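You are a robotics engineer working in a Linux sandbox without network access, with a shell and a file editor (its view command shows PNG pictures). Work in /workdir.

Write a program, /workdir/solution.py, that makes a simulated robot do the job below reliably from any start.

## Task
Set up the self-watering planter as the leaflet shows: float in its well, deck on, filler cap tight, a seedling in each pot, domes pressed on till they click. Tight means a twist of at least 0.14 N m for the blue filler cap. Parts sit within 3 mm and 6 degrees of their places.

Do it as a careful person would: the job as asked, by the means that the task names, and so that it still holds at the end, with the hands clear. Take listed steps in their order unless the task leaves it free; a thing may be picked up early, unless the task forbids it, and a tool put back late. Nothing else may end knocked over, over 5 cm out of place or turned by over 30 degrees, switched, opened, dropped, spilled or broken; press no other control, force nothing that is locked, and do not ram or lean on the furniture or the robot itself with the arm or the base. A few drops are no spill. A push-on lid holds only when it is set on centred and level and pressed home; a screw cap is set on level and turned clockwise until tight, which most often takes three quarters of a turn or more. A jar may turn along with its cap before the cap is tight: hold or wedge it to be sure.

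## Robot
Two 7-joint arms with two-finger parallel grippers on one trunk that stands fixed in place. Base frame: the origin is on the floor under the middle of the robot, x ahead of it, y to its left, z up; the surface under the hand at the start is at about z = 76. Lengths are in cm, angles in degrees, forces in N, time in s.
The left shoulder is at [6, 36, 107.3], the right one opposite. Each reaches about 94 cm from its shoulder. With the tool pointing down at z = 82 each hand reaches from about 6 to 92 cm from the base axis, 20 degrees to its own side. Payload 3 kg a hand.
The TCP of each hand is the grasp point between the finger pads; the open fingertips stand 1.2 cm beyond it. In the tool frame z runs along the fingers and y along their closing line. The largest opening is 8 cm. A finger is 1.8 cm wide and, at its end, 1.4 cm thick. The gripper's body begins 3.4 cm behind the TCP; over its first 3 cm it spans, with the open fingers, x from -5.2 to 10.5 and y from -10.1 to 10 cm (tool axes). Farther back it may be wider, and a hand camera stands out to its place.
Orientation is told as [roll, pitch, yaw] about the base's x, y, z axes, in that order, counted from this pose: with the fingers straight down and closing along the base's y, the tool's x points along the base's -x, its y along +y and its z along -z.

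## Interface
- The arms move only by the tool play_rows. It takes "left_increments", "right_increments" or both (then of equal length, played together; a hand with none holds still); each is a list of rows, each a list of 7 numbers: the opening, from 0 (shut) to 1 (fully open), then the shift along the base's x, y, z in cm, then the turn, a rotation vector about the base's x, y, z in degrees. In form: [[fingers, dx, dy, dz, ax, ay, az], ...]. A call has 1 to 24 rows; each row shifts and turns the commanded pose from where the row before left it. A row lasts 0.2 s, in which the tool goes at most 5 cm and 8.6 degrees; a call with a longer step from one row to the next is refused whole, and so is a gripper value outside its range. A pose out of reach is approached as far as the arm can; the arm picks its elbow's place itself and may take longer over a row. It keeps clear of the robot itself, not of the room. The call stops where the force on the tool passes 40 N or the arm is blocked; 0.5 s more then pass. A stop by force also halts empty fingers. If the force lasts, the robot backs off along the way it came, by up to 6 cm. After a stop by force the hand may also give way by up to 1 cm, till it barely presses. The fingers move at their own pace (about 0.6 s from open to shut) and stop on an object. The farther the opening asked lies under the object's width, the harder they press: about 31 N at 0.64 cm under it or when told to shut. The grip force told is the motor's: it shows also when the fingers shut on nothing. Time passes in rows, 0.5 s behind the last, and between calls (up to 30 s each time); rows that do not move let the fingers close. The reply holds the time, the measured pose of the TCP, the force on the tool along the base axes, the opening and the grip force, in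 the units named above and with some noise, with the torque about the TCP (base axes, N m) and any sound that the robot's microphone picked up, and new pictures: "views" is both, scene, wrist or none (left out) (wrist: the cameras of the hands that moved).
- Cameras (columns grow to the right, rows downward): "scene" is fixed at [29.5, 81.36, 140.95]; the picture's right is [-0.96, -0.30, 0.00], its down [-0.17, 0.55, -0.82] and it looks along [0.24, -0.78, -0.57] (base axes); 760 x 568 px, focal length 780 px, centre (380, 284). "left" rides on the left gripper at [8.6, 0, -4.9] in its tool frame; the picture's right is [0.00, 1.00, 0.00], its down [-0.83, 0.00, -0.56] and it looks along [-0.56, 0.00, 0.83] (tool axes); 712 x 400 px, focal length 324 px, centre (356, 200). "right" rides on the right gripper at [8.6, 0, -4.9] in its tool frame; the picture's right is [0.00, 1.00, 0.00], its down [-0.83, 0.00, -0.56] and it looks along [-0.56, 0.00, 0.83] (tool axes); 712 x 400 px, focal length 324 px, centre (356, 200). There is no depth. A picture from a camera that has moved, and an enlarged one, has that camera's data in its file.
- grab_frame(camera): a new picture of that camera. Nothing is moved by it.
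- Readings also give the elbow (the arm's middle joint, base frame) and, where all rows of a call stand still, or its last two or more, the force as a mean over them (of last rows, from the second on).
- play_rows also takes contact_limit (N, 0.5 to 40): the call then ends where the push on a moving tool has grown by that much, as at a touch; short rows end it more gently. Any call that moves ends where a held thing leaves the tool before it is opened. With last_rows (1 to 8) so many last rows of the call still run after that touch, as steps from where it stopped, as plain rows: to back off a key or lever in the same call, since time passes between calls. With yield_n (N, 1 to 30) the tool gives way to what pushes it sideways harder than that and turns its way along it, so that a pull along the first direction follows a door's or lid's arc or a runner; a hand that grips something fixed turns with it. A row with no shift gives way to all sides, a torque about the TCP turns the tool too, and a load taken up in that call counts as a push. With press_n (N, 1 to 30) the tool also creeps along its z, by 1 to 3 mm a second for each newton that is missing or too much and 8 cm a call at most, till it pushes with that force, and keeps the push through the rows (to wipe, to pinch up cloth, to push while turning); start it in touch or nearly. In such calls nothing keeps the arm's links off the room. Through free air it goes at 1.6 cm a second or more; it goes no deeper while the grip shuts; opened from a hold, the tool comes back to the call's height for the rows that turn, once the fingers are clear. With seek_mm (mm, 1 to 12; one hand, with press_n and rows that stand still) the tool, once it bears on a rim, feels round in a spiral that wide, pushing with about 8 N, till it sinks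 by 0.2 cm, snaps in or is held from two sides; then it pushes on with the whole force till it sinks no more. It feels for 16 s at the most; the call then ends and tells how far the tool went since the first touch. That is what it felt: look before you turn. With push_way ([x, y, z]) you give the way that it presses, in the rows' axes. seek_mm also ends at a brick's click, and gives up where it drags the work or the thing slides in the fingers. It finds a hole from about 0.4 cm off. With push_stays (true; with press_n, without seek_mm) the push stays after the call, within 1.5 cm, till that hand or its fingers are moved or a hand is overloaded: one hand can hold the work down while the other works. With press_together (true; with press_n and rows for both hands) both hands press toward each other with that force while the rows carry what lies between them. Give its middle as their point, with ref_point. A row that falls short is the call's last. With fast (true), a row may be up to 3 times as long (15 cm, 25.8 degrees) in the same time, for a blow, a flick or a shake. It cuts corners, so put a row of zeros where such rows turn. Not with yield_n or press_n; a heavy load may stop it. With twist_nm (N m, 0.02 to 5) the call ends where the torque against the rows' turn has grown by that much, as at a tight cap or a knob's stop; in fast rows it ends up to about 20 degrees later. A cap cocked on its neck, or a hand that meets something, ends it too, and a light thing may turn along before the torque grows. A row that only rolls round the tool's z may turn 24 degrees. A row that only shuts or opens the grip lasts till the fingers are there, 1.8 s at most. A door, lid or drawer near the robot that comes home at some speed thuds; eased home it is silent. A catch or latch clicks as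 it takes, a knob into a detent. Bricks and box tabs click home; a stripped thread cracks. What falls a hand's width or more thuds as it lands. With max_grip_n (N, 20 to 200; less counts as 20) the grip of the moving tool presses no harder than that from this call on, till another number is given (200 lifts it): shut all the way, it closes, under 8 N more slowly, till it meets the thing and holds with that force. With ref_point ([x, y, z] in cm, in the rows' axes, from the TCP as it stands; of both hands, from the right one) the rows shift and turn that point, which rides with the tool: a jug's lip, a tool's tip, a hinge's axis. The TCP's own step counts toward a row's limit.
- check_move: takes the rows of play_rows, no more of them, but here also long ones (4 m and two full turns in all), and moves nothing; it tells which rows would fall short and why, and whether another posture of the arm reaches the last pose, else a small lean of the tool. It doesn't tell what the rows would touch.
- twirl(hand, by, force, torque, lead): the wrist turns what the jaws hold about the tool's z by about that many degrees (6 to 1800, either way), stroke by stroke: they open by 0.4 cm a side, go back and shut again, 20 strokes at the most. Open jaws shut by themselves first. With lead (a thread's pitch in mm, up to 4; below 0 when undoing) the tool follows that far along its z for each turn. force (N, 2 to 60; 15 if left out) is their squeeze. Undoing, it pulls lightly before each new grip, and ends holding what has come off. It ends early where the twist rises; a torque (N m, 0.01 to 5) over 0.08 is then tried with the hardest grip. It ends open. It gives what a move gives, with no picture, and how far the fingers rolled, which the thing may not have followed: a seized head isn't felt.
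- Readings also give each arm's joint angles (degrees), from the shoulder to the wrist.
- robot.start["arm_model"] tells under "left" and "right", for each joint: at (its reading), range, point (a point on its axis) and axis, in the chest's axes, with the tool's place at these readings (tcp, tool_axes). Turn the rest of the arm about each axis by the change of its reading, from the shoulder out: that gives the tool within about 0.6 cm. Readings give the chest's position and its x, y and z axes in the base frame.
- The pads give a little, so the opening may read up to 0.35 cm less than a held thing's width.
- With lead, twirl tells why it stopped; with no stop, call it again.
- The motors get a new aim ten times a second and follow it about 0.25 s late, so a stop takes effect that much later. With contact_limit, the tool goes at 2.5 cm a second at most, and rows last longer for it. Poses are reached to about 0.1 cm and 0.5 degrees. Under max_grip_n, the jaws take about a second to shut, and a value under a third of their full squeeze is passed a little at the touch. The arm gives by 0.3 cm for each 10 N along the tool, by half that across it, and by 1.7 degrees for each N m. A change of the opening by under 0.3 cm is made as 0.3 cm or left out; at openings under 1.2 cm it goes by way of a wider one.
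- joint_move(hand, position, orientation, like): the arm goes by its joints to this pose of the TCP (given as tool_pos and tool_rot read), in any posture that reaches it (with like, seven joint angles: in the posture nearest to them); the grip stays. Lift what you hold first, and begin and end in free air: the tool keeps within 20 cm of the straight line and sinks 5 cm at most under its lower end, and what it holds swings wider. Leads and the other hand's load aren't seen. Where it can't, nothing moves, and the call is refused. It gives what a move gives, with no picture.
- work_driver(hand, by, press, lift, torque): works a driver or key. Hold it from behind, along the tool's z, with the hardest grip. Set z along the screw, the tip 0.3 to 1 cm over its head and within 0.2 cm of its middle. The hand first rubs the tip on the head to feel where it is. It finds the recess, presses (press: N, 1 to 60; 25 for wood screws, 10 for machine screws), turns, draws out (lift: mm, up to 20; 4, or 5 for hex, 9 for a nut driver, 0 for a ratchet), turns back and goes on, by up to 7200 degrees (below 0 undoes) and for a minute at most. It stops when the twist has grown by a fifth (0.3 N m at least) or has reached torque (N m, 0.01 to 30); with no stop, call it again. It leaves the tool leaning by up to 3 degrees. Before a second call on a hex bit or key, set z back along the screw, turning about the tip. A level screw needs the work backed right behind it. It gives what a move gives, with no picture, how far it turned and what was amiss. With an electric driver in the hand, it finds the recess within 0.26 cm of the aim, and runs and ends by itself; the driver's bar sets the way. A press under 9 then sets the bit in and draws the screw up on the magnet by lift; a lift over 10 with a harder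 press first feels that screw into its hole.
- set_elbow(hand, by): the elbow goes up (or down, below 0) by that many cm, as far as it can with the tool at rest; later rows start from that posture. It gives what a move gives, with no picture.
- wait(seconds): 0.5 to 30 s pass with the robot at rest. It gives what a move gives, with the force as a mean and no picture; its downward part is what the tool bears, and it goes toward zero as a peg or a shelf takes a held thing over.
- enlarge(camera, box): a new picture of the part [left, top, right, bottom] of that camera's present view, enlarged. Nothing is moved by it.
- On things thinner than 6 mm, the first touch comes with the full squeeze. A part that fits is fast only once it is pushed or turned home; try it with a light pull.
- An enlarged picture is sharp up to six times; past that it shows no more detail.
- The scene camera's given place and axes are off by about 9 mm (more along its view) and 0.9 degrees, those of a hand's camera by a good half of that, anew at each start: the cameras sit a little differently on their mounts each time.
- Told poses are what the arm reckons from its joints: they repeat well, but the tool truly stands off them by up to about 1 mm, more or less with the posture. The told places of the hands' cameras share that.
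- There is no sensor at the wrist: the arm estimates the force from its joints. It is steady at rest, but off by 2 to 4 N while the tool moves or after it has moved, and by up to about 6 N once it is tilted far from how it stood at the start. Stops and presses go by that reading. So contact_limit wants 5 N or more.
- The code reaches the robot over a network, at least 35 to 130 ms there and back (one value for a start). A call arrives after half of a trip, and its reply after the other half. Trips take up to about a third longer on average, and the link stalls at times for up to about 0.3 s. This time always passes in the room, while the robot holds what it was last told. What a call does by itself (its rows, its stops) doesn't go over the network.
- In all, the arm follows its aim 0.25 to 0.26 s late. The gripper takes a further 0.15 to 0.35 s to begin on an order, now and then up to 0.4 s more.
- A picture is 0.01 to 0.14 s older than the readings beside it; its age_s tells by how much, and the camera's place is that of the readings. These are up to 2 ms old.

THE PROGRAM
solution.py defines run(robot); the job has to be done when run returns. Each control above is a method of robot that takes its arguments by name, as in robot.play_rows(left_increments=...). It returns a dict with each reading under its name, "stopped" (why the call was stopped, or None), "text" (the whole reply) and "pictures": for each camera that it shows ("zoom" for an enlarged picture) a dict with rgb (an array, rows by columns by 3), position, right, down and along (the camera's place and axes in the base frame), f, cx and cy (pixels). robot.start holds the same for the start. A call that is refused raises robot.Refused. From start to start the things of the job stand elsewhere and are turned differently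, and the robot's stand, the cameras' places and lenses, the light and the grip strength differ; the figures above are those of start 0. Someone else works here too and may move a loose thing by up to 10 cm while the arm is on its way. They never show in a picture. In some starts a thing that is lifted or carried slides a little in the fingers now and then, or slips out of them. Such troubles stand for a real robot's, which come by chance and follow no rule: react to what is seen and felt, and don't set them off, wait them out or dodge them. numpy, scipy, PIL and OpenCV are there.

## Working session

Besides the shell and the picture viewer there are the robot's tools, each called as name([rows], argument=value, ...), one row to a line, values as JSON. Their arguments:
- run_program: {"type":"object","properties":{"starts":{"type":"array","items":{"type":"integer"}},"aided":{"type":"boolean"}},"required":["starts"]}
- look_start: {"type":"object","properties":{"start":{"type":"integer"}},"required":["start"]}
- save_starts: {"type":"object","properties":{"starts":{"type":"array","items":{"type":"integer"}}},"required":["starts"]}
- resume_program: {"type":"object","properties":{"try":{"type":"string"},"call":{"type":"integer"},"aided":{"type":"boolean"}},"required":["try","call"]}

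Start 0 reads:
time_s: 0.0
left_tool_pos: [52.91, 32.06, 109.75]
left_tool_rot: [0.0, 0.0, 0.0]
left_contact_force: [0.0, 0.0, 0.1]
left_ft_torque: [0.02, -0.02, -0.01]
left_opening: 7.99
left_grasp_force: 0.0
left_joint angles: [0.3, -14.3, 4.2, 130.4, 1.2, 63.9, 3.9]
left_elbow: [6.11, 35.38, 140.02]
right_tool_pos: [49.5, -17.03, 102.43]
right_tool_rot: [0.0, 0.0, 0.0]
right_contact_force: [0.0, 0.0, 0.1]
right_ft_torque: [0.01, 0.0, -0.01]
right_opening: 7.99
right_grasp_force: 0.0
right_joint angles: [17.6, -9.3, 5.8, 136.5, 1.2, 52.7, 22.6]
right_elbow: [8.6, -34.32, 139.79]
chest position: [0.01, 0.0, 107.3]
chest axes: [[1.0, 0.0, 0.0], [0.0, 1.0, 0.0], [0.0, 0.0, 1.0]]
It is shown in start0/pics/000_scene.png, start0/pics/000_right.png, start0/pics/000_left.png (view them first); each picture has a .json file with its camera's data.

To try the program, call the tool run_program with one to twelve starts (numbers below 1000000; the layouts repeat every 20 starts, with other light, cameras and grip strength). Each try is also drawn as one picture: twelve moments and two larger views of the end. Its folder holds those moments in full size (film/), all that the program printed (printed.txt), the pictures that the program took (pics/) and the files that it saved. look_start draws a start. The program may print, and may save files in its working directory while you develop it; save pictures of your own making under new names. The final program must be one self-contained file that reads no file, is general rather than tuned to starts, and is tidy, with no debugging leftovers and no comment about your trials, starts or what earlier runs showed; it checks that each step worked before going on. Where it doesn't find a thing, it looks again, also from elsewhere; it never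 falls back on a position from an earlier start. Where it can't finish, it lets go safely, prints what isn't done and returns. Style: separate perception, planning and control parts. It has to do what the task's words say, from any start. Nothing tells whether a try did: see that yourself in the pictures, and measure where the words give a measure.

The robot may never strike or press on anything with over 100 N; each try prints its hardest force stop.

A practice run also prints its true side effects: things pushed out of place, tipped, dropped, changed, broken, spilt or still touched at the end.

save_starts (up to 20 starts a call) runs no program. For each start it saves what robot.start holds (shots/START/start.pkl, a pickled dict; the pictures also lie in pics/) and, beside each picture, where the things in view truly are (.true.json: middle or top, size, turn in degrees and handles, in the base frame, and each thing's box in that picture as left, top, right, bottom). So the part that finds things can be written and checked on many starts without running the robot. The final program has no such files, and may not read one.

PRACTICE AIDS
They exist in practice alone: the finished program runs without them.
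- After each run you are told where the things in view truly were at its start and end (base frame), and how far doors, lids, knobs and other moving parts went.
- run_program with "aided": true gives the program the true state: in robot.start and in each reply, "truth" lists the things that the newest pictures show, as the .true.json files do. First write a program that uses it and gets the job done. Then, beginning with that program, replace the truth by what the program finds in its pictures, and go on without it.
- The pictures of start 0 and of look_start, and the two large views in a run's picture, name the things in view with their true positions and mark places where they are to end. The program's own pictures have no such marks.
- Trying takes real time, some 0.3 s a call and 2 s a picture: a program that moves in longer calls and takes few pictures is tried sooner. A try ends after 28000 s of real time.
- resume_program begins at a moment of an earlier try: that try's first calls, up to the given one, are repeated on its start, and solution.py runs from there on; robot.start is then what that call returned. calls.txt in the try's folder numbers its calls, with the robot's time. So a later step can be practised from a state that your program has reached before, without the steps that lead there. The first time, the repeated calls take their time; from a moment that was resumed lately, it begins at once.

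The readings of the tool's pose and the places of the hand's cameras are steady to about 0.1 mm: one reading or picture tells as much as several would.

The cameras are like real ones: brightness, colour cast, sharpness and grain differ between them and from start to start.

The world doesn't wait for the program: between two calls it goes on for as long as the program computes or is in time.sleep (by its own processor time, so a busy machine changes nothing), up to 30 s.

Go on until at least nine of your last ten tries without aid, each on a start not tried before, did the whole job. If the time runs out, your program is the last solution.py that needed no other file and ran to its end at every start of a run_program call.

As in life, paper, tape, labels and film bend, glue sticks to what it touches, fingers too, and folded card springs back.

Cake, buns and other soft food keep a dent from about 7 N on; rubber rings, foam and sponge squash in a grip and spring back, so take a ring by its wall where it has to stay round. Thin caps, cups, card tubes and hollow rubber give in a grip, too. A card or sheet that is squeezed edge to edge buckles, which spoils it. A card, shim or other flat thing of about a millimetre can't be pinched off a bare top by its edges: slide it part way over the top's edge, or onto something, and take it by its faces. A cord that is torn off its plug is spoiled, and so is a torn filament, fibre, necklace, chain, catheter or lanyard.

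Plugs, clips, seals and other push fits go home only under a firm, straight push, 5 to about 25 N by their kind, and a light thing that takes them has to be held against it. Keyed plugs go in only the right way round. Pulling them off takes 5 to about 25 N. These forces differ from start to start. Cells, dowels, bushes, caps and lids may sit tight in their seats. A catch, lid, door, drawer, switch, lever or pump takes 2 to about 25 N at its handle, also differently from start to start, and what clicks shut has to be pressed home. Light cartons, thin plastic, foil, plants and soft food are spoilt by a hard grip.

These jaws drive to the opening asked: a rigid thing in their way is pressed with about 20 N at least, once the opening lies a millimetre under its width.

```bash
cd /workdir; ls -laR . | head -50; cat start0/pics/*.json; nproc; free -g; python3 -c "import numpy, scipy, cv2, PIL; print(numpy.__version__, scipy.__version__, cv2.__version__, PIL.__version__)"; python3 --version; pip list 2>/dev/null
```

```text
.:
total 16
drwxr-xr-x  4 agent agent 4096 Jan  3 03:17 .
drwxr-xr-x 22 root  root  4096 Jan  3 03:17 ..
drwxr-xr-x  2 agent agent 4096 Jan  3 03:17 pics
drwxr-xr-x  3 agent agent 4096 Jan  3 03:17 start0

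./pics:
total 8
drwxr-xr-x 2 agent agent 4096 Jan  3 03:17 .
drwxr-xr-x 4 agent agent 4096 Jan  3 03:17 ..

./start0:
total 12
drwxr-xr-x 3 agent agent 4096 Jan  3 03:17 .
drwxr-xr-x 4 agent agent 4096 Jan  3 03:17 ..
drwxr-xr-x 2 agent agent 4096 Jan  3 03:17 pics

./start0/pics:
total 1504
drwxr-xr-x 2 agent agent   4096 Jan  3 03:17 .
drwxr-xr-x 3 agent agent   4096 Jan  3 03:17 ..
-rw-r--r-- 1 agent agent    189 Jan  1  1970 000_left.json
-rw-r--r-- 1 agent agent 439083 Jan  1  1970 000_left.png
-rw-r--r-- 1 agent agent    194 Jan  1  1970 000_right.json
-rw-r--r-- 1 agent agent 363347 Jan  1  1970 000_right.png
-rw-r--r-- 1 agent agent    196 Jan  1  1970 000_scene.json
-rw-r--r-- 1 agent agent 708997 Jan  1  1970 000_scene.png
{"position": [44.4, 31.98, 114.69], "right": [-0.0005, 1.0, 0.0022], "down": [0.8284, -0.0008, 0.56], "along": [0.56, 0.0022, -0.8284], "f": 323.6, "cx": 356.0, "cy": 200.0, "age_s": 0.033}{"position": [40.81, -17.06, 107.47], "right": [-0.0005, 1.0, 0.0024], "down": [0.8281, -0.0009, 0.5605], "along": [0.5605, 0.0024, -0.8281], "f": 323.6, "cx": 356.0, "cy": 200.0, "age_s": 0.02}{"position": [29.5, 81.36, 140.95], "right": [-0.9551, -0.2964, 0.0], "down": [-0.1696, 0.5465, -0.8201], "along": [0.2431, -0.7833, -0.5722], "f": 780.3, "cx": 380.0, "cy": 284.0, "age_s": 0.075}2
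               total        used        free      shared  buff/cache   available
Mem:               3           0           3           0           0           3
Swap:              0           0           0
2.3.5 1.16.1 4.12.0 12.3.0
Python 3.13.15
```

View /workdir/start0/pics/000_scene.png

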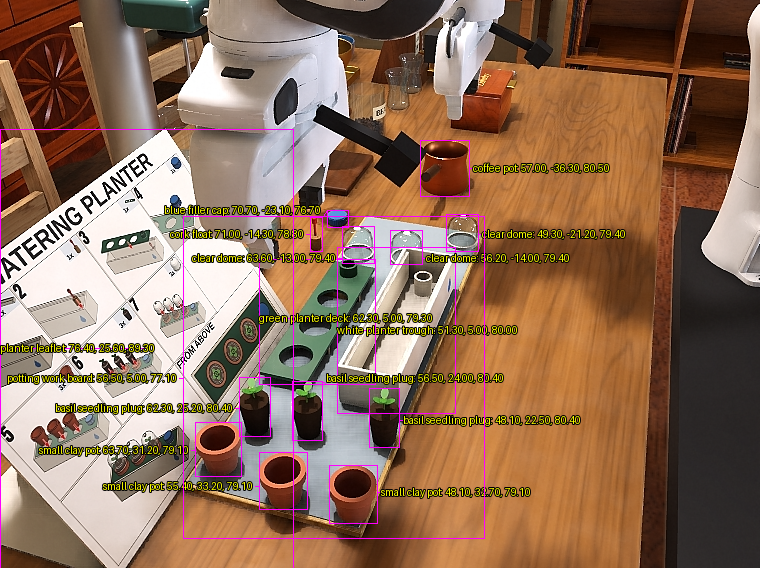

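View /workdir/start0/pics/000_right.png

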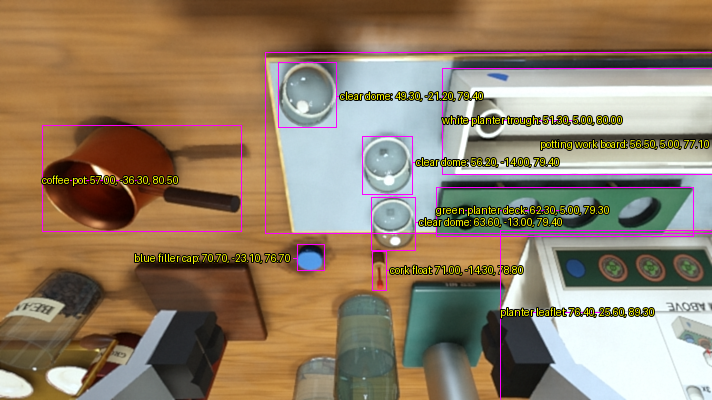

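View /workdir/start0/pics/000_left.png

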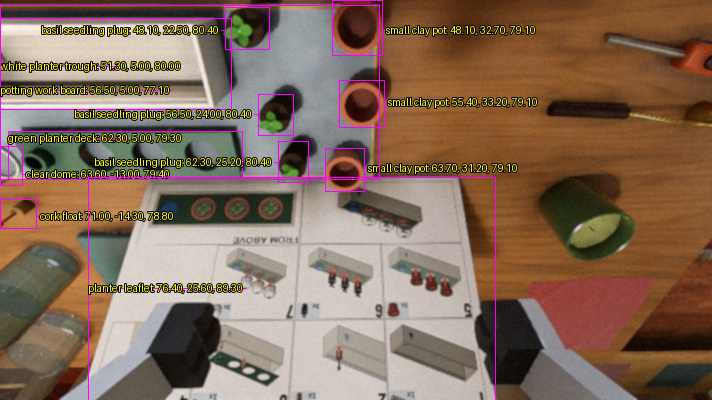

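save_starts(starts=[0,1,2,3,4,5,6,7,8,9,10,11,12,13,14,15,16,17,18,19])

```text
shots/0: start.pkl, pics/000_scene.true.json, pics/000_right.true.json, pics/000_left.true.json
shots/1: start.pkl, pics/000_scene.true.json, pics/000_right.true.json, pics/000_left.true.json
shots/2: start.pkl, pics/000_scene.true.json, pics/000_right.true.json, pics/000_left.true.json
shots/3: start.pkl, pics/000_scene.true.json, pics/000_right.true.json, pics/000_left.true.json
shots/4: start.pkl, pics/000_scene.true.json, pics/000_right.true.json, pics/000_left.true.json
shots/5: start.pkl, pics/000_scene.true.json, pics/000_right.true.json, pics/000_left.true.json
shots/6: start.pkl, pics/000_scene.true.json, pics/000_right.true.json, pics/000_left.true.json
shots/7: start.pkl, pics/000_scene.true.json, pics/000_right.true.json, pics/000_left.true.json
shots/8: start.pkl, pics/000_scene.true.json, pics/000_right.true.json, pics/000_left.true.json
shots/9: start.pkl, pics/000_scene.true.json, pics/000_right.true.json, pics/000_left.true.json
shots/10: start.pkl, pics/000_scene.true.json, pics/000_right.true.json, pics/000_left.true.json
shots/11: start.pkl, pics/000_scene.true.json, pics/000_right.true.json, pics/000_left.true.json
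shots/12: start.pkl, pics/000_scene.true.json, pics/000_right.true.json, pics/000_left.true.json
shots/13: start.pkl, pics/000_scene.true.json, pics/000_right.true.json, pics/000_left.true.json
shots/14: start.pkl, pics/000_scene.true.json, pics/000_right.true.json, pics/000_left.true.json
shots/15: start.pkl, pics/000_scene.true.json, pics/000_right.true.json, pics/000_left.true.json
shots/16: start.pkl, pics/000_scene.true.json, pics/000_right.true.json, pics/000_left.true.json
shots/17: start.pkl, pics/000_scene.true.json, pics/000_right.true.json, pics/000_left.true.json
shots/18: start.pkl, pics/000_scene.true.json, pics/000_right.true.json, pics/000_left.true.json
shots/19: start.pkl, pics/000_scene.true.json, pics/000_right.true.json, pics/000_left.true.json
```

```bash
cd /workdir; ls shots/0 shots/0/pics; cat shots/0/pics/000_scene.true.json | python3 -m json.tool --compact; python3 -c "
import pickle
d=pickle.load(open('shots/0/start.pkl','rb'))
for k,v in d.items():
    if k=='pictures':
        for c,p in v.items(): print(c,{a:(b if a!='rgb' else b.shape) for a,b in p.items()})
    else: print(k,':',v)
"
```

```text
shots/0:
pics
start.pkl

shots/0/pics:
000_left.json
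000_left.png
000_left.true.json
000_right.json
000_right.png
000_right.true.json
000_scene.json
000_scene.png
000_scene.true.json
{"time_s":0.0,"things":[{"name":"white planter trough","centre":[51.3,5.0,80.0],"size":[27.0,7.4,5.8],"yaw":-90.0,"tilt":0,"foot_top_z":[77.1,82.9],"box":[337,247,455,413]},{"name":"cork float","centre":[71.0,-14.3,78.8],"size":[1.7,1.7,5.6],"yaw":-167.0,"tilt":0,"foot_top_z":[76.0,81.6],"box":[310,217,322,251]},{"name":"green planter deck","centre":[62.3,5.0,79.3],"size":[25.8,6.2,2.1],"yaw":-90.0,"tilt":0,"foot_top_z":[78.3,80.4],"box":[259,259,375,384]},{"name":"small clay pot","centre":[48.1,32.7,79.1],"size":[4.7,4.5,4.0],"yaw":-141.0,"tilt":0,"foot_top_z":[77.1,81.1],"box":[329,465,377,523]},{"name":"basil seedling plug","centre":[48.1,22.5,80.4],"size":[3.3,3.3,6.6],"yaw":-80.0,"tilt":0,"foot_top_z":[77.1,83.7],"box":[369,388,399,447]},{"name":"small clay pot","centre":[55.4,33.2,79.1],"size":[4.7,4.5,4.0],"yaw":-166.0,"tilt":0,"foot_top_z":[77.1,81.1],"box":[259,452,307,509]},{"name":"basil seedling plug","centre":[56.5,24.0,80.4],"size":[3.3,3.3,6.6],"yaw":-90.0,"tilt":0,"foot_top_z":[77.1,83.7],"box":[292,381,322,440]},{"name":"small clay pot","centre":[63.7,31.2,79.1],"size":[4.7,4.5,4.0],"yaw":-90.0,"tilt":0,"foot_top_z":[77.1,81.1],"box":[195,422,241,476]},{"name":"basil seedling plug","centre":[62.3,25.2,80.4],"size":[3.3,3.3,6.6],"yaw":123.0,"tilt":0,"foot_top_z":[77.1,83.7],"box":[239,377,270,436]},{"name":"clear dome","centre":[49.3,-21.2,79.4],"size":[4.8,4.5,4.7],"yaw":-90.0,"tilt":0,"foot_top_z":[77.1,81.8],"box":[446,214,478,251]},{"name":"clear dome","centre":[63.6,-13.0,79.4],"size":[4.8,4.5,4.7],"yaw":180.0,"tilt":0,"foot_top_z":[77.1,81.8],"box":[342,226,374,263]},{"name":"clear dome","centre":[56.2,-14.0,79.4],"size":[4.8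,4.5,4.7],"yaw":150.0,"tilt":0,"foot_top_z":[77.1,81.8],"box":[390,230,422,264]},{"name":"blue filler cap","centre":[70.7,-23.1,76.7],"size":[3.3,3.3,1.5],"yaw":-70.0,"tilt":0,"foot_top_z":[76.0,77.5],"box":[327,210,348,227]},{"name":"coffee pot","centre":[57.0,-36.3,80.5],"size":[17.9,8.5,9.0],"yaw":90.0,"tilt":0,"foot_top_z":[76.0,85.0],"handles":[[57.0,-31.0,83.4]],"box":[420,140,469,196]},{"name":"potting work board","centre":[56.5,5.0,77.1],"size":[60.0,20.0,2.3],"yaw":-90.0,"tilt":0,"foot_top_z":[76.0,78.3],"box":[183,216,484,538]},{"name":"planter leaflet","centre":[76.4,25.6,89.3],"size":[42.0,19.3,26.5],"yaw":-90.0,"tilt":0,"foot_top_z":[76.0,102.5],"box":[0,129,293,568]}]}
stopped : None
text : time_s: 0.0
left_tool_pos: [52.91, 32.06, 109.75]
left_tool_rot: [0.0, 0.0, 0.0]
left_contact_force: [0.0, 0.0, 0.1]
left_ft_torque: [0.02, -0.02, -0.01]
left_opening: 7.99
left_grasp_force: 0.0
left_joint angles: [0.3, -14.3, 4.2, 130.4, 1.2, 63.9, 3.9]
left_elbow: [6.11, 35.38, 140.02]
right_tool_pos: [49.5, -17.03, 102.43]
right_tool_rot: [0.0, 0.0, 0.0]
right_contact_force: [0.0, 0.0, 0.1]
right_ft_torque: [0.01, 0.0, -0.01]
right_opening: 7.99
right_grasp_force: 0.0
right_joint angles: [17.6, -9.3, 5.8, 136.5, 1.2, 52.7, 22.6]
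right_elbow: [8.6, -34.32, 139.79]
chest position: [0.01, 0.0, 107.3]
chest axes: [[1.0, 0.0, 0.0], [0.0, 1.0, 0.0], [0.0, 0.0, 1.0]]
time_s : 0.0
left_tool_pos : [52.91, 32.06, 109.75]
left_tool_rot : [0.0, 0.0, 0.0]
left_contact_force : [0.0, 0.0, 0.1]
left_ft_torque : [0.02, -0.02, -0.01]
left_opening : 7.99
left_grasp_force : 0.0
left_joint angles : [0.3, -14.3, 4.2, 130.4, 1.2, 63.9, 3.9]
left_elbow : [6.11, 35.38, 140.02]
right_tool_pos : [49.5, -17.03, 102.43]
right_tool_rot : [0.0, 0.0, 0.0]
right_contact_force : [0.0, 0.0, 0.1]
right_ft_torque : [0.01, 0.0, -0.01]
right_opening : 7.99
right_grasp_force : 0.0
right_joint angles : [17.6, -9.3, 5.8, 136.5, 1.2, 52.7, 22.6]
right_elbow : [8.6, -34.32, 139.79]
chest position : [0.01, 0.0, 107.3]
chest axes : [[1.0, 0.0, 0.0], [0.0, 1.0, 0.0], [0.0, 0.0, 1.0]]
scene {'position': array([ 29.5 ,  81.36, 140.95]), 'right': array([-0.9551, -0.2964,  0.    ]), 'down': array([-0.1696,  0.5465, -0.8201]), 'along': array([ 0.2431, -0.7833, -0.5722]), 'f': 780.3, 'cx': 380.0, 'cy': 284.0, 'age_s': 0.075, 'rgb': (568, 760, 3)}
right {'position': array([ 40.81, -17.06, 107.47]), 'right': array([-5.0e-04,  1.0e+00,  2.4e-03]), 'down': array([ 0.8281, -0.0009,  0.5605]), 'along': array([ 0.5605,  0.0024, -0.8281]), 'f': 323.6, 'cx': 356.0, 'cy': 200.0, 'age_s': 0.02, 'rgb': (400, 712, 3)}
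left {'position': array([ 44.4 ,  31.98, 114.69]), 'right': array([-5.0e-04,  1.0e+00,  2.2e-03]), 'down': array([ 8.284e-01, -8.000e-04,  5.600e-01]), 'along': array([ 0.56  ,  0.0022, -0.8284]), 'f': 323.6, 'cx': 356.0, 'cy': 200.0, 'age_s': 0.033, 'rgb': (400, 712, 3)}
arm_model : {'left': {'at': [0.31, -14.34, 4.21, 130.42, 1.18, 63.9, 3.9], 'range': [[-164.0, 164.0], [-99.0, 99.0], [-164.0, 164.0], [6.0, 174.0], [-164.0, 164.0], [-33.0, 179.0], [-209.0, 119.0]], 'point': [[6.0, 36.0, 0.0], [6.0, 36.0, 0.0], [-1.83, 36.04, 30.62], [6.14, 35.39, 32.65], [44.15, 32.65, 23.15], [44.15, 32.65, 23.15], [52.93, 32.05, 12.45]], 'axis': [[0.0, 0.0, -1.0], [0.0054, 1.0, 0.0], [0.2476, -0.0013, -0.9689], [0.0766, 0.9969, 0.0182], [-0.8958, 0.0608, 0.4402], [0.0675, 0.9977, -0.0003], [0.0003, 0.0003, 1.0]], 'slides': [False, False, False, False, False, False, False], 'tcp': [52.93, 32.05, 2.45], 'tool_axes': [[-1.0, -0.0004, 0.0003], [-0.0004, 1.0, -0.0003], [-0.0003, -0.0003, -1.0]]}, 'right': {'at': [17.64, -9.27, 5.8, 136.49, 1.17, 52.72, 22.65], 'range': [[-164.0, 164.0], [-99.0, 99.0], [-164.0, 164.0], [6.0, 174.0], [-164.0, 164.0], [-33.0, 179.0], [-209.0, 119.0]], 'point': [[6.0, -36.0, 0.0], [6.0, -36.0, 0.0], [1.15, -37.54, 31.19], [8.62, -34.29, 32.51], [41.36, -20.44, 15.82], [41.36, -20.44, 15.82], [49.48, -17.05, 5.12]], 'axis': [[0.0, 0.0, 1.0], [-0.3031, 0.953, 0.0], [-0.1535, -0.0488, 0.987], [-0.3966, 0.9179, -0.0163], [0.7344, 0.3066, -0.6055], [-0.3853, 0.9228, 0.0], [0.0001, 0.0, -1.0]], 'slides': [False, False, False, False, False, False, False], 'tcp': [49.49, -17.05, -4.88], 'tool_axes': [[-1.0, -0.0002, -0.0001], [-0.0002, 1.0, 0.0], [0.0001, 0.0, -1.0]]}}
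```

```bash
cd /workdir; cat > summ.py <<'E'
import json,pickle
for s in range(20):
    d=pickle.load(open(f'shots/{s}/start.pkl','rb'))
    print('=====',s,'L',d['left_tool_pos'],d['left_tool_rot'],'R',d['right_tool_pos'],d['right_tool_rot'],'chest',d['chest position'],'scene',d['pictures']['scene']['position'],d['pictures']['scene']['along'],d['pictures']['scene']['f'],d['pictures']['left']['f'],d['pictures']['right']['f'])
    seen={}
    for c in ['scene','left','right']:
        for t in json.load(open(f'shots/{s}/pics/000_{c}.true.json'))['things']:
            seen[(t['name'],tuple(t['centre']))]=t
    for k in sorted(seen):
        t=seen[k]
        print('  ',t['name'][:22].ljust(22),t['centre'],t['size'],t['yaw'],t['tilt'],t['foot_top_z'])
E
python3 summ.py > summ.txt; head -120 summ.txt
```

```text
===== 0 L [52.91, 32.06, 109.75] [0.0, 0.0, 0.0] R [49.5, -17.03, 102.43] [0.0, 0.0, 0.0] chest [0.01, 0.0, 107.3] scene [ 29.5   81.36 140.95] [ 0.2431 -0.7833 -0.5722] 780.3 323.6 323.6
   basil seedling plug    [48.1, 22.5, 80.4] [3.3, 3.3, 6.6] -80.0 0 [77.1, 83.7]
   basil seedling plug    [56.5, 24.0, 80.4] [3.3, 3.3, 6.6] -90.0 0 [77.1, 83.7]
   basil seedling plug    [62.3, 25.2, 80.4] [3.3, 3.3, 6.6] 123.0 0 [77.1, 83.7]
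   blue filler cap        [70.7, -23.1, 76.7] [3.3, 3.3, 1.5] -70.0 0 [76.0, 77.5]
   clear dome             [49.3, -21.2, 79.4] [4.8, 4.5, 4.7] -90.0 0 [77.1, 81.8]
   clear dome             [56.2, -14.0, 79.4] [4.8, 4.5, 4.7] 150.0 0 [77.1, 81.8]
   clear dome             [63.6, -13.0, 79.4] [4.8, 4.5, 4.7] 180.0 0 [77.1, 81.8]
   coffee pot             [57.0, -36.3, 80.5] [17.9, 8.5, 9.0] 90.0 0 [76.0, 85.0]
   cork float             [71.0, -14.3, 78.8] [1.7, 1.7, 5.6] -167.0 0 [76.0, 81.6]
   green planter deck     [62.3, 5.0, 79.3] [25.8, 6.2, 2.1] -90.0 0 [78.3, 80.4]
   planter leaflet        [76.4, 25.6, 89.3] [42.0, 19.3, 26.5] -90.0 0 [76.0, 102.5]
   potting work board     [56.5, 5.0, 77.1] [60.0, 20.0, 2.3] -90.0 0 [76.0, 78.3]
   small clay pot         [48.1, 32.7, 79.1] [4.7, 4.5, 4.0] -141.0 0 [77.1, 81.1]
   small clay pot         [55.4, 33.2, 79.1] [4.7, 4.5, 4.0] -166.0 0 [77.1, 81.1]
   small clay pot         [63.7, 31.2, 79.1] [4.7, 4.5, 4.0] -90.0 0 [77.1, 81.1]
   white planter trough   [51.3, 5.0, 80.0] [27.0, 7.4, 5.8] -90.0 0 [77.1, 82.9]
===== 1 L [54.06, 13.96, 110.84] [0.0, 0.0, 0.0] R [59.29, -32.74, 107.06] [0.0, 0.0, 0.1] chest [0.0, 0.01, 107.32] scene [  3.31 -64.73 142.59] [ 0.5395  0.6026 -0.588 ] 780.3 323.6 323.6
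   basil seedling plug    [49.3, 9.0, 80.4] [3.3, 3.3, 6.6] -90.0 0 [77.1, 83.7]
   basil seedling plug    [54.7, 9.3, 80.4] [3.3, 3.3, 6.6] 149.0 0 [77.1, 83.7]
   basil seedling plug    [63.7, 9.0, 80.4] [3.3, 3.3, 6.6] -90.0 0 [77.1, 83.7]
   blue filler cap        [53.4, -36.4, 77.8] [3.3, 3.3, 1.5] 23.0 0 [77.1, 78.6]
   clear dome             [44.8, -29.5, 79.0] [4.8, 4.5, 4.7] -100.0 19 [75.9, 82.1]
   clear dome             [60.2, -35.4, 79.4] [4.8, 4.5, 4.7] -23.0 0 [77.1, 81.8]
   clear dome             [70.2, -33.4, 78.3] [4.8, 4.5, 4.7] -105.0 0 [76.0, 80.7]
   cork float             [72.0, -14.1, 78.8] [1.7, 1.7, 5.6] 16.0 0 [76.0, 81.6]
   green planter deck     [62.3, -10.0, 79.3] [25.8, 6.2, 2.1] -90.0 0 [78.3, 80.4]
   planter leaflet        [76.4, 10.6, 89.3] [42.0, 19.3, 26.5] -90.0 0 [76.0, 102.5]
   small clay pot         [47.6, 16.7, 79.1] [4.7, 4.5, 4.0] -144.0 0 [77.1, 81.1]
   small clay pot         [56.0, 19.7, 79.1] [4.7, 4.5, 4.0] -81.0 0 [77.1, 81.1]
   small clay pot         [63.7, 16.2, 79.1] [4.7, 4.5, 4.0] -90.0 0 [77.1, 81.1]
   soda bottle            [82.0, -31.0, 85.7] [8.0, 7.8, 19.5] 90.0 0 [76.0, 95.5]Traceback (most recent call last):
  File "/workdir/summ.py", line 11, in <module>
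    print('  ',t['name'][:22].ljust(22),t['centre'],t['size'],t['yaw'],t['tilt'],t['foot_top_z'])
                                                    ~^^^^^^^^
KeyError: 'size'
```

```bash
cd /workdir; mkdir -p v; python3 -c "
from PIL import Image
for g in range(5):
    W=Image.new('RGB',(1520,1136))
    for i in range(4):
        W.paste(Image.open(f'shots/{g*4+i}/pics/000_scene.png'),((i%2)*760,(i//2)*568))
    W.save(f'v/scenes{g}.png')
"
```

```text
(no output)
```

View /workdir/v/scenes0.png

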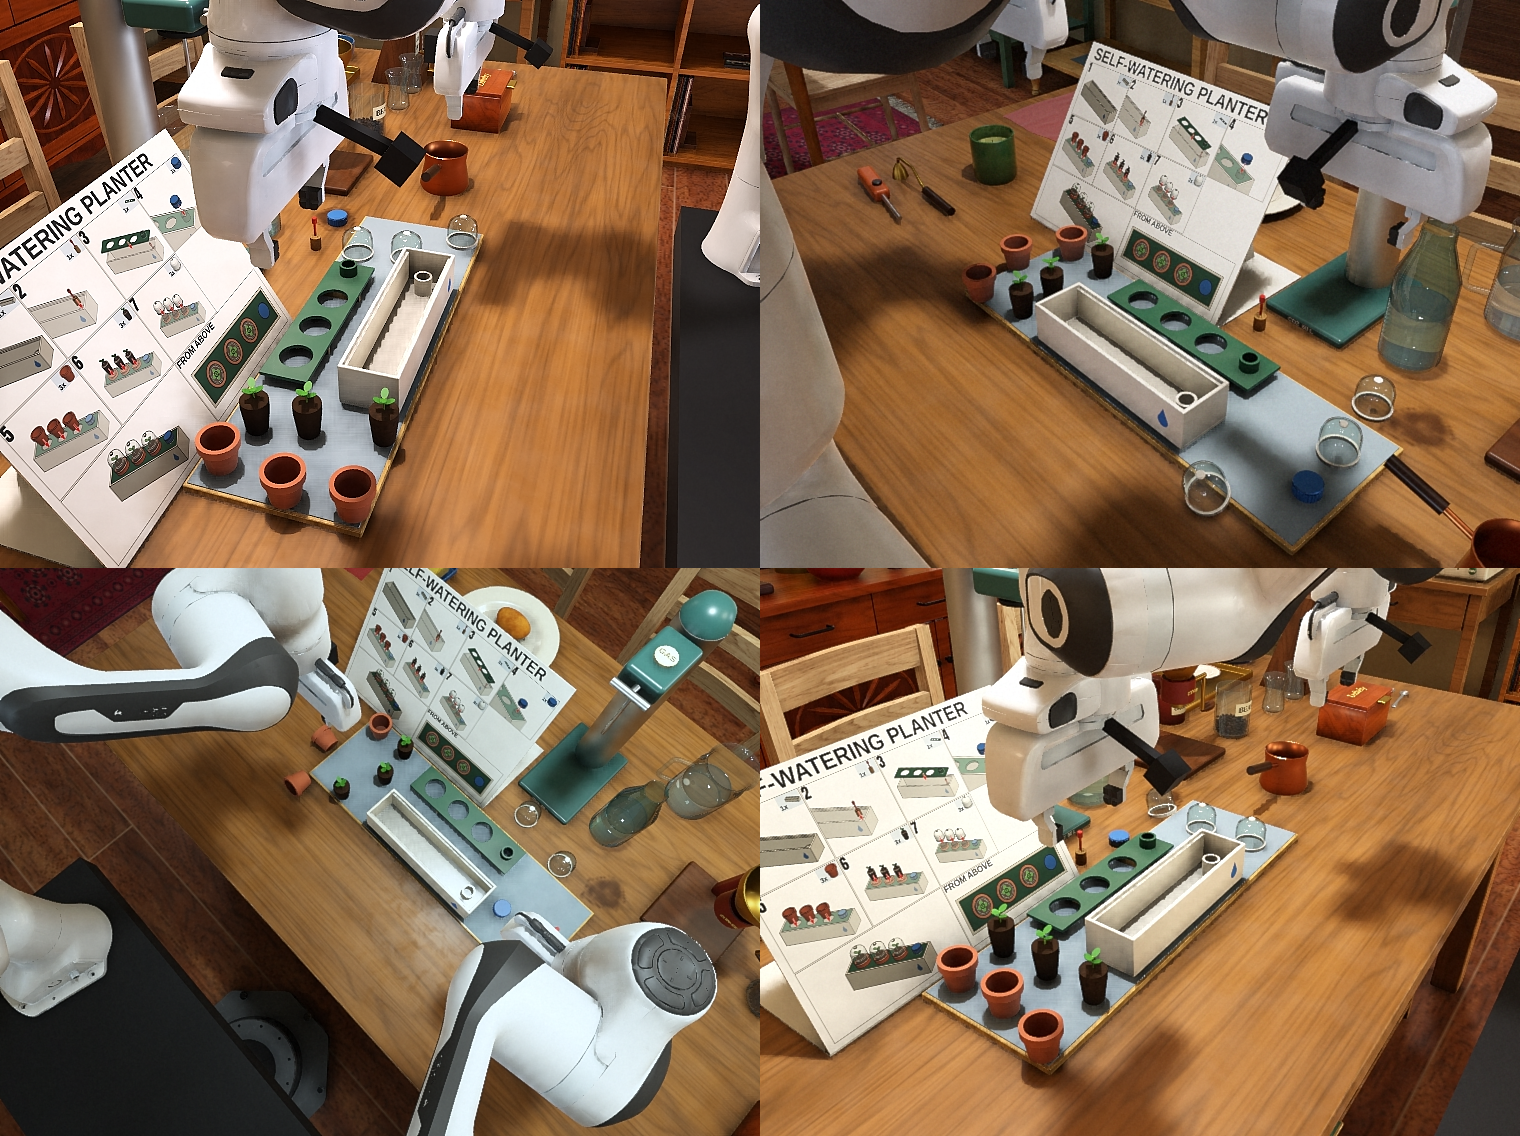

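```bash
cd /workdir; cat > summ.py <<'E'
import json,pickle
main=['basil','blue filler','clear dome','cork','green pl','planter leaf','potting','small clay','white pl']
for s in range(20):
    d=pickle.load(open(f'shots/{s}/start.pkl','rb'))
    print('=====',s,'L',d['left_tool_pos'],'R',d['right_tool_pos'],'chest',d['chest position'],'f',d['pictures']['scene']['f'],d['pictures']['left']['f'],d['pictures']['right']['f'])
    seen={}
    for c in ['scene','left','right']:
        for t in json.load(open(f'shots/{s}/pics/000_{c}.true.json'))['things']:
            seen[(t['name'],tuple(t.get('centre',t.get('top',[]))))]=t
    line={}
    for k in sorted(seen):
        t=seen[k]
        if any(t['name'].startswith(m) for m in main):
            n=t['name'].split()[-1]
            line.setdefault(n,[]).append('%s%s%s'%(t['centre'],' yaw%d'%t['yaw'] if n in('deck','trough','board','leaflet') else '',' TILT%d'%t['tilt'] if t['tilt'] else ''))
        else: line.setdefault('other',[]).append(t['name']+str(t.get('centre',t))[:200])
    for n in line: print('  ',n,' '.join(line[n]).replace(', ',','))
E
python3 summ.py > summ.txt; cat summ.txt
```

```text
===== 0 L [52.91, 32.06, 109.75] R [49.5, -17.03, 102.43] chest [0.01, 0.0, 107.3] f 780.3 323.6 323.6
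   plug [48.1,22.5,80.4] [56.5,24.0,80.4] [62.3,25.2,80.4]
   cap [70.7,-23.1,76.7]
   dome [49.3,-21.2,79.4] [56.2,-14.0,79.4] [63.6,-13.0,79.4]
   other coffee pot[57.0,-36.3,80.5]
   float [71.0,-14.3,78.8]
   deck [62.3,5.0,79.3] yaw-90
   leaflet [76.4,25.6,89.3] yaw-90
   board [56.5,5.0,77.1] yaw-90
   pot [48.1,32.7,79.1] [55.4,33.2,79.1] [63.7,31.2,79.1]
   trough [51.3,5.0,80.0] yaw-90
===== 1 L [54.06, 13.96, 110.84] R [59.29, -32.74, 107.06] chest [0.0, 0.01, 107.32] f 780.3 323.6 323.6
   plug [49.3,9.0,80.4] [54.7,9.3,80.4] [63.7,9.0,80.4]
   cap [53.4,-36.4,77.8]
   dome [44.8,-29.5,79.0] TILT19 [60.2,-35.4,79.4] [70.2,-33.4,78.3]
   float [72.0,-14.1,78.8]
   deck [62.3,-10.0,79.3] yaw-90
   leaflet [76.4,10.6,89.3] yaw-90
   pot [47.6,16.7,79.1] [56.0,19.7,79.1] [63.7,16.2,79.1]
   other soda bottle[82.0,-31.0,85.7] soda stand head[83.0,-18.0,114.5]
   trough [51.3,-10.0,80.0] yaw-90
===== 2 L [62.36, 24.85, 109.39] R [58.58, -27.57, 105.79] chest [0.0, -0.01, 107.29] f 519.0 323.6 323.6
   plug [63.3,21.3,80.4] [71.8,17.7,80.4] [78.7,19.0,80.4]
   cap [69.1,-17.0,77.8]
   dome [61.9,-24.2,79.4] [84.2,-19.2,78.3] [87.2,-7.7,78.3]
   other coffee pot[72.0,-41.3,80.5]
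   float [72.1,-26.2,79.9]
   deck [77.3,0.0,79.3] yaw-90
   leaflet [91.4,20.6,89.3] yaw-90
   board [71.5,0.0,77.1] yaw-90
   pot [58.3,29.3,78.0] TILT79 [69.0,32.7,78.0] TILT78 [78.7,26.2,79.1]
   trough [66.3,0.0,80.0] yaw-90
===== 3 L [52.29, 11.26, 103.58] R [46.57, -33.34, 104.43] chest [0.02, 0.0, 107.27] f 749.1 323.6 323.6
   plug [54.0,8.7,80.4] [61.2,8.8,80.4] [68.4,8.8,80.4]
   cap [73.8,-22.3,76.7]
   dome [56.1,-32.5,79.4] [64.6,-31.8,79.4] [73.9,-33.8,78.9] TILT15
   other coffee pot[62.0,-51.3,80.5]
   float [74.8,-14.1,78.8]
   deck [67.1,-10.2,79.3] yaw-90
   leaflet [81.4,10.6,89.3] yaw-90
   board [61.3,-10.2,77.1] yaw-90
   pot [53.2,18.3,79.1] [61.1,16.0,79.1] [68.3,16.0,79.1]
   trough [56.1,-10.3,80.0] yaw-90
===== 4 L [62.98, 27.97, 112.93] R [57.63, -22.31, 113.34] chest [-0.01, -0.0, 107.3] f 639.2 323.6 323.6
   plug [45.7,23.5,77.6] TILT84 [61.5,24.9,80.4] [63.3,16.6,80.4]
   cap [72.1,-20.1,77.6] TILT37
   dome [49.6,-27.3,79.0] TILT18 [75.8,-12.6,78.3] [76.0,-30.5,78.3]
   float [62.6,-29.9,79.9]
   deck [67.3,0.0,79.3] yaw-90
   leaflet [81.4,20.6,89.3] yaw-90
   pot [51.7,33.7,78.0] TILT79 [58.7,34.3,78.0] TILT79 [68.7,26.2,79.1]
   other soda siphon stand gas button[88.0,-8.0,117.0] soda stand head[88.0,-8.0,114.5]
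   trough [52.4,0.7,80.0] yaw90
===== 5 L [46.38, 36.5, 113.34] R [64.92, -18.51, 112.23] chest [0.01, -0.0, 107.31] f 533.7 323.6 323.6
   plug [60.4,26.6,80.4] [66.9,30.6,80.4] [73.7,29.0,80.4]
   cap [78.5,2.0,76.7]
   dome [54.7,-20.6,78.9] TILT16 [67.0,-12.1,79.4] [73.4,-6.8,79.4]
   other coffee pot[67.0,-31.3,80.5] soda siphon stand gas button[93.0,2.0,117.0] soda stand head[93.0,2.0,114.5]
   float [80.6,-6.2,78.8]
   deck [72.3,10.0,79.3] yaw-90
   pot [52.7,31.7,78.0] TILT79 [66.5,36.2,79.1] [73.7,36.2,79.1]
   trough [61.3,10.0,80.0] yaw-90
===== 6 L [54.24, 11.7, 107.3] R [47.45, -25.24, 112.17] chest [-0.01, 0.01, 107.28] f 780.3 323.6 323.6
   plug [41.0,13.5,77.6] TILT84 [56.5,14.0,80.4] [63.7,14.0,80.4]
   cap [68.8,-26.4,76.7]
   dome [51.1,-28.7,79.4] [59.4,-24.9,79.4] [67.2,-33.8,79.0] TILT22
   float [68.9,-19.3,78.8]
   deck [62.3,-5.0,79.3] yaw-90
   leaflet [76.4,15.6,89.3] yaw-90
   board [56.5,-5.0,77.1] yaw-90
   pot [49.3,21.2,79.1] [56.5,21.2,79.1] [63.7,21.2,79.1]
   other soda stand head[83.0,-13.0,114.5]
   trough [49.1,-5.2,80.0] yaw93
===== 7 L [44.75, 30.51, 108.22] R [51.43, -13.77, 110.38] chest [-0.01, 0.01, 107.29] f 638.1 323.6 323.6
   plug [49.3,29.0,80.4] [56.5,29.0,80.4] [63.7,29.0,80.4]
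   cap [68.6,-7.1,76.7]
   dome [47.2,-21.8,78.9] TILT16 [61.0,-14.5,79.4] [69.8,-17.4,78.3]
   other coffee pot[57.0,-31.3,80.5]
   float [53.8,-9.8,79.9]
   deck [62.3,10.0,79.3] yaw-90
   leaflet [76.4,30.6,89.3] yaw-90
   board [56.5,10.0,77.1] yaw-90
   pot [46.7,37.8,79.1] [56.5,36.2,79.1] [63.7,36.2,79.1]
   trough [51.3,10.0,80.0] yaw-90
===== 8 L [43.24, 32.42, 103.27] R [56.6, -18.7, 104.27] chest [-0.01, 0.01, 107.29] f 747.1 323.6 323.6
   plug [58.6,26.7,80.4] [66.5,29.0,80.4] [73.7,29.0,80.4]
   cap [68.9,-6.5,77.8]
   dome [59.3,-16.2,79.4] [66.5,-16.2,79.4] [81.4,-14.9,78.3]
   other coffee pot[67.0,-31.3,80.5] soda bottle[92.0,-11.0,85.7]
   float [81.1,-8.5,78.8]
   deck [72.3,10.0,79.3] yaw-90
   board [66.5,10.0,77.1] yaw-90
   pot [54.8,40.7,78.0] [63.0,37.8,79.1] [73.7,36.2,79.1]
   trough [61.3,10.0,80.0] yaw-90
===== 9 L [56.71, 27.87, 107.39] R [54.43, -19.13, 108.03] chest [-0.01, 0.01, 107.31] f 765.2 323.6 323.6
   plug [55.4,20.0,80.4] [63.0,20.2,80.4] [68.7,19.0,80.4]
   cap [57.0,-18.8,77.8]
   dome [52.6,-26.5,79.4] [66.5,-24.2,79.4] [76.8,-23.1,78.3]
   float [77.9,-13.4,78.8]
   deck [67.3,0.0,79.3] yaw-90
   leaflet [81.4,20.6,89.3] yaw-90
   board [61.5,0.0,77.1] yaw-90
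   pot [54.3,26.2,79.1] [61.2,29.2,79.1] [68.7,26.2,79.1]
   other soda stand head[88.0,-8.0,114.5]
   trough [49.9,-4.4,79.9] yaw-140 TILT4
===== 10 L [60.39, 22.27, 102.8] R [52.63, -27.97, 112.74] chest [-0.0, -0.01, 107.3] f 711.3 323.6 323.6
   plug [62.8,11.8,80.4] [73.4,8.5,80.4] [78.7,9.0,80.4]
   cap [67.0,-28.8,77.8]
   other candle snuffer[72.7,51.3,78.2] lighter trigger[66.6,55.5,78.8]
   dome [65.3,-34.7,79.4] [74.2,-32.9,79.4] [86.9,-25.2,78.3]
   float [74.1,-39.5,79.9]
   deck [77.3,-10.0,79.3] yaw-90
   leaflet [91.4,10.6,89.3] yaw-90
   pot [62.7,18.4,79.1] [71.5,16.2,79.1] [77.7,19.1,79.1]
   trough [66.3,-10.0,80.0] yaw-90
===== 11 L [52.91, 13.98, 103.31] R [50.93, -32.67, 107.32] chest [0.01, 0.01, 107.3] f 780.3 323.6 323.6
   plug [51.3,13.7,77.6] TILT84 [63.2,12.8,80.4] [73.7,14.0,80.4]
   cap [82.0,-22.2,76.7]
   dome [57.7,-35.7,79.0] TILT22 [64.9,-25.2,79.4] [80.9,-28.6,78.3]
   other coffee pot[67.0,-46.3,80.5]
   float [75.0,-24.3,79.9]
   deck [72.3,-5.0,79.3] yaw-90
   leaflet [86.4,15.6,89.3] yaw-90
   board [66.5,-5.0,77.1] yaw-90
   pot [58.0,23.2,79.1] [66.8,23.8,79.1] [73.7,21.2,79.1]
   trough [61.3,-5.0,80.0] yaw-90
===== 12 L [53.03, 28.43, 112.12] R [63.57, -21.05, 109.01] chest [0.0, -0.01, 107.3] f 780.3 323.6 323.6
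   plug [64.3,24.0,80.4] [71.5,24.0,80.4] [76.9,21.8,80.4]
   cap [70.6,-13.5,77.8]
   dome [61.8,-16.9,79.4] [84.9,-14.5,78.3] [87.7,-24.0,78.3]
   other coffee pot[72.0,-36.3,80.5] soda siphon stand gas button[98.0,-3.0,117.0] soda stand head[98.0,-3.0,114.5]
   float [79.9,-27.0,78.8]
   deck [77.3,5.0,79.3] yaw-90
   pot [62.5,32.5,79.1] [74.1,38.9,78.0] TILT79 [78.7,31.2,79.1]
   trough [63.1,4.9,80.0] yaw-107
===== 13 L [56.54, 14.46, 102.45] R [50.67, -36.26, 104.49] chest [0.01, -0.0, 107.3] f 685.7 323.6 323.6
   plug [46.5,3.9,77.6] TILT84 [62.1,10.4,80.4] [68.7,9.0,80.4]
   cap [74.1,-22.0,76.7]
   dome [51.6,-37.3,79.4] [65.0,-36.9,79.4] [77.1,-39.9,78.3]
   other coffee pot[62.0,-51.3,80.5]
   float [78.6,-34.3,78.8]
   deck [67.3,-10.0,79.3] yaw-90
   leaflet [81.4,10.6,89.3] yaw-90
   board [61.5,-10.0,77.1] yaw-90
   pot [47.3,16.0,78.0] TILT79 [62.1,19.3,79.1] [68.7,16.2,79.1]
   trough [53.6,-12.0,80.0] yaw-93
===== 14 L [48.97, 20.33, 110.3] R [58.1, -31.17, 108.35] chest [-0.0, 0.0, 107.29] f 590.7 323.6 323.6
   plug [41.0,15.5,77.6] TILT84 [51.7,14.0,80.4] [63.7,14.0,80.4]
   cap [56.6,-24.2,77.8]
   dome [46.6,-26.0,79.4] [56.5,-31.2,79.4] [71.6,-34.8,78.3]
   other coffee pot[57.0,-46.3,80.5] soda siphon stand gas button[83.0,-13.0,117.0] soda stand head[83.0,-13.0,114.5]
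   float [64.2,-24.4,79.9]
   deck [62.3,-5.0,79.3] yaw-90
   pot [50.0,28.7,78.0] TILT79 [56.5,21.2,79.1] [63.7,21.2,79.1]
   trough [45.4,-5.7,79.9] yaw119 TILT6
===== 15 L [65.91, 17.15, 110.21] R [45.11, -28.75, 102.5] chest [-0.0, -0.01, 107.3] f 773.2 323.6 323.6
   plug [51.4,5.9,77.6] TILT84 [66.5,9.0,80.4] [73.7,9.0,80.4]
   cap [80.3,-23.5,76.7]
   dome [49.4,-30.6,78.3] TILT150 [64.1,-37.6,79.4] [78.9,-34.5,78.3]
   other coffee pot[67.0,-51.3,80.5]
   float [81.6,-29.2,78.8]
   deck [72.3,-10.0,79.3] yaw-90
   leaflet [86.4,10.6,89.3] yaw-90
   board [66.5,-10.0,77.1] yaw-90
   pot [56.9,17.2,79.1] [66.5,16.2,79.1] [73.7,16.2,79.1]
   trough [61.3,-10.0,80.0] yaw-90
===== 16 L [58.32, 33.21, 105.05] R [57.44, -21.55, 106.89] chest [-0.01, -0.02, 107.3] f 663.0 323.6 323.6
   plug [56.4,24.0,77.6] TILT84 [69.6,21.2,80.4] [78.7,24.0,80.4]
   cap [67.0,-13.8,77.8]
   dome [54.7,-21.5,78.3] TILT150 [78.1,-17.6,79.4] [86.5,-16.4,78.3]
   other coffee pot[72.0,-36.3,80.5]
   float [83.6,-27.0,78.8]
   deck [77.3,5.0,79.3] yaw-90
   leaflet [91.4,25.6,89.3] yaw-90
   board [71.5,5.0,77.1] yaw-90
   pot [65.9,38.0,78.0] TILT79 [72.7,27.8,79.1] [77.1,38.7,78.0] TILT79
   trough [60.8,2.8,79.9] yaw-127 TILT5
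===== 17 L [55.15, 20.89, 113.3] R [65.66, -23.7, 108.29] chest [0.0, 0.0, 107.31] f 727.0 323.6 323.6
   plug [50.5,19.9,80.4] [56.5,19.0,80.4] [63.7,19.0,80.4]
   cap [59.3,-26.5,77.8]
   dome [49.3,-26.2,79.4] [66.4,-32.5,78.3] [68.5,-21.2,78.9] TILT17
   float [73.6,-2.7,78.8]
   deck [62.3,0.0,79.3] yaw-90
   pot [43.2,30.7,78.0] TILT79 [56.8,28.4,79.1] [63.7,26.2,79.1]
   other soda bottle[82.0,-21.0,85.7] soda siphon stand[86.3,-8.0,98.0] soda stand head[83.0,-8.0,114.5]
   trough [51.3,0.0,80.0] yaw-90
===== 18 L [53.41, 27.2, 105.9] R [56.98, -22.86, 105.84] chest [0.01, -0.02, 107.29] f 780.3 323.6 323.6
   plug [56.9,21.9,77.6] TILT84 [71.5,19.0,80.4] [78.7,19.0,80.4]
   cap [86.0,-17.8,76.7]
   dome [65.1,-21.0,79.4] [74.0,-19.7,79.4] [83.3,-23.9,79.0] TILT19
   other coffee pot[72.0,-41.3,80.5]
   float [83.2,-31.1,78.8]
   deck [77.3,0.0,79.3] yaw-90
   leaflet [91.4,20.6,89.3] yaw-90
   board [71.5,0.0,77.1] yaw-90
   pot [63.8,29.6,79.1] [72.8,25.9,79.1] [78.7,26.2,79.1]
   trough [66.3,0.0,80.0] yaw-90
===== 19 L [49.22, 31.09, 112.27] R [65.85, -12.09, 108.59] chest [0.01, 0.01, 107.32] f 704.6 323.6 323.6
   plug [63.0,28.1,80.4] [64.1,46.1,77.6] TILT84 [70.3,29.2,80.4]
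   cap [85.3,-2.9,76.7]
   dome [64.3,-16.2,79.4] [71.5,-16.2,79.4] [86.9,-12.3,78.3]
   other coffee pot[72.0,-31.3,80.5] soda bottle[97.0,-11.0,85.7]
   float [80.2,-10.9,79.9]
   deck [77.3,10.0,79.3] yaw-90
   board [71.5,10.0,77.1] yaw-90
   pot [69.8,22.6,79.1] [71.5,36.2,79.1] [78.7,36.2,79.1]
   trough [64.6,3.3,80.0] yaw86
```

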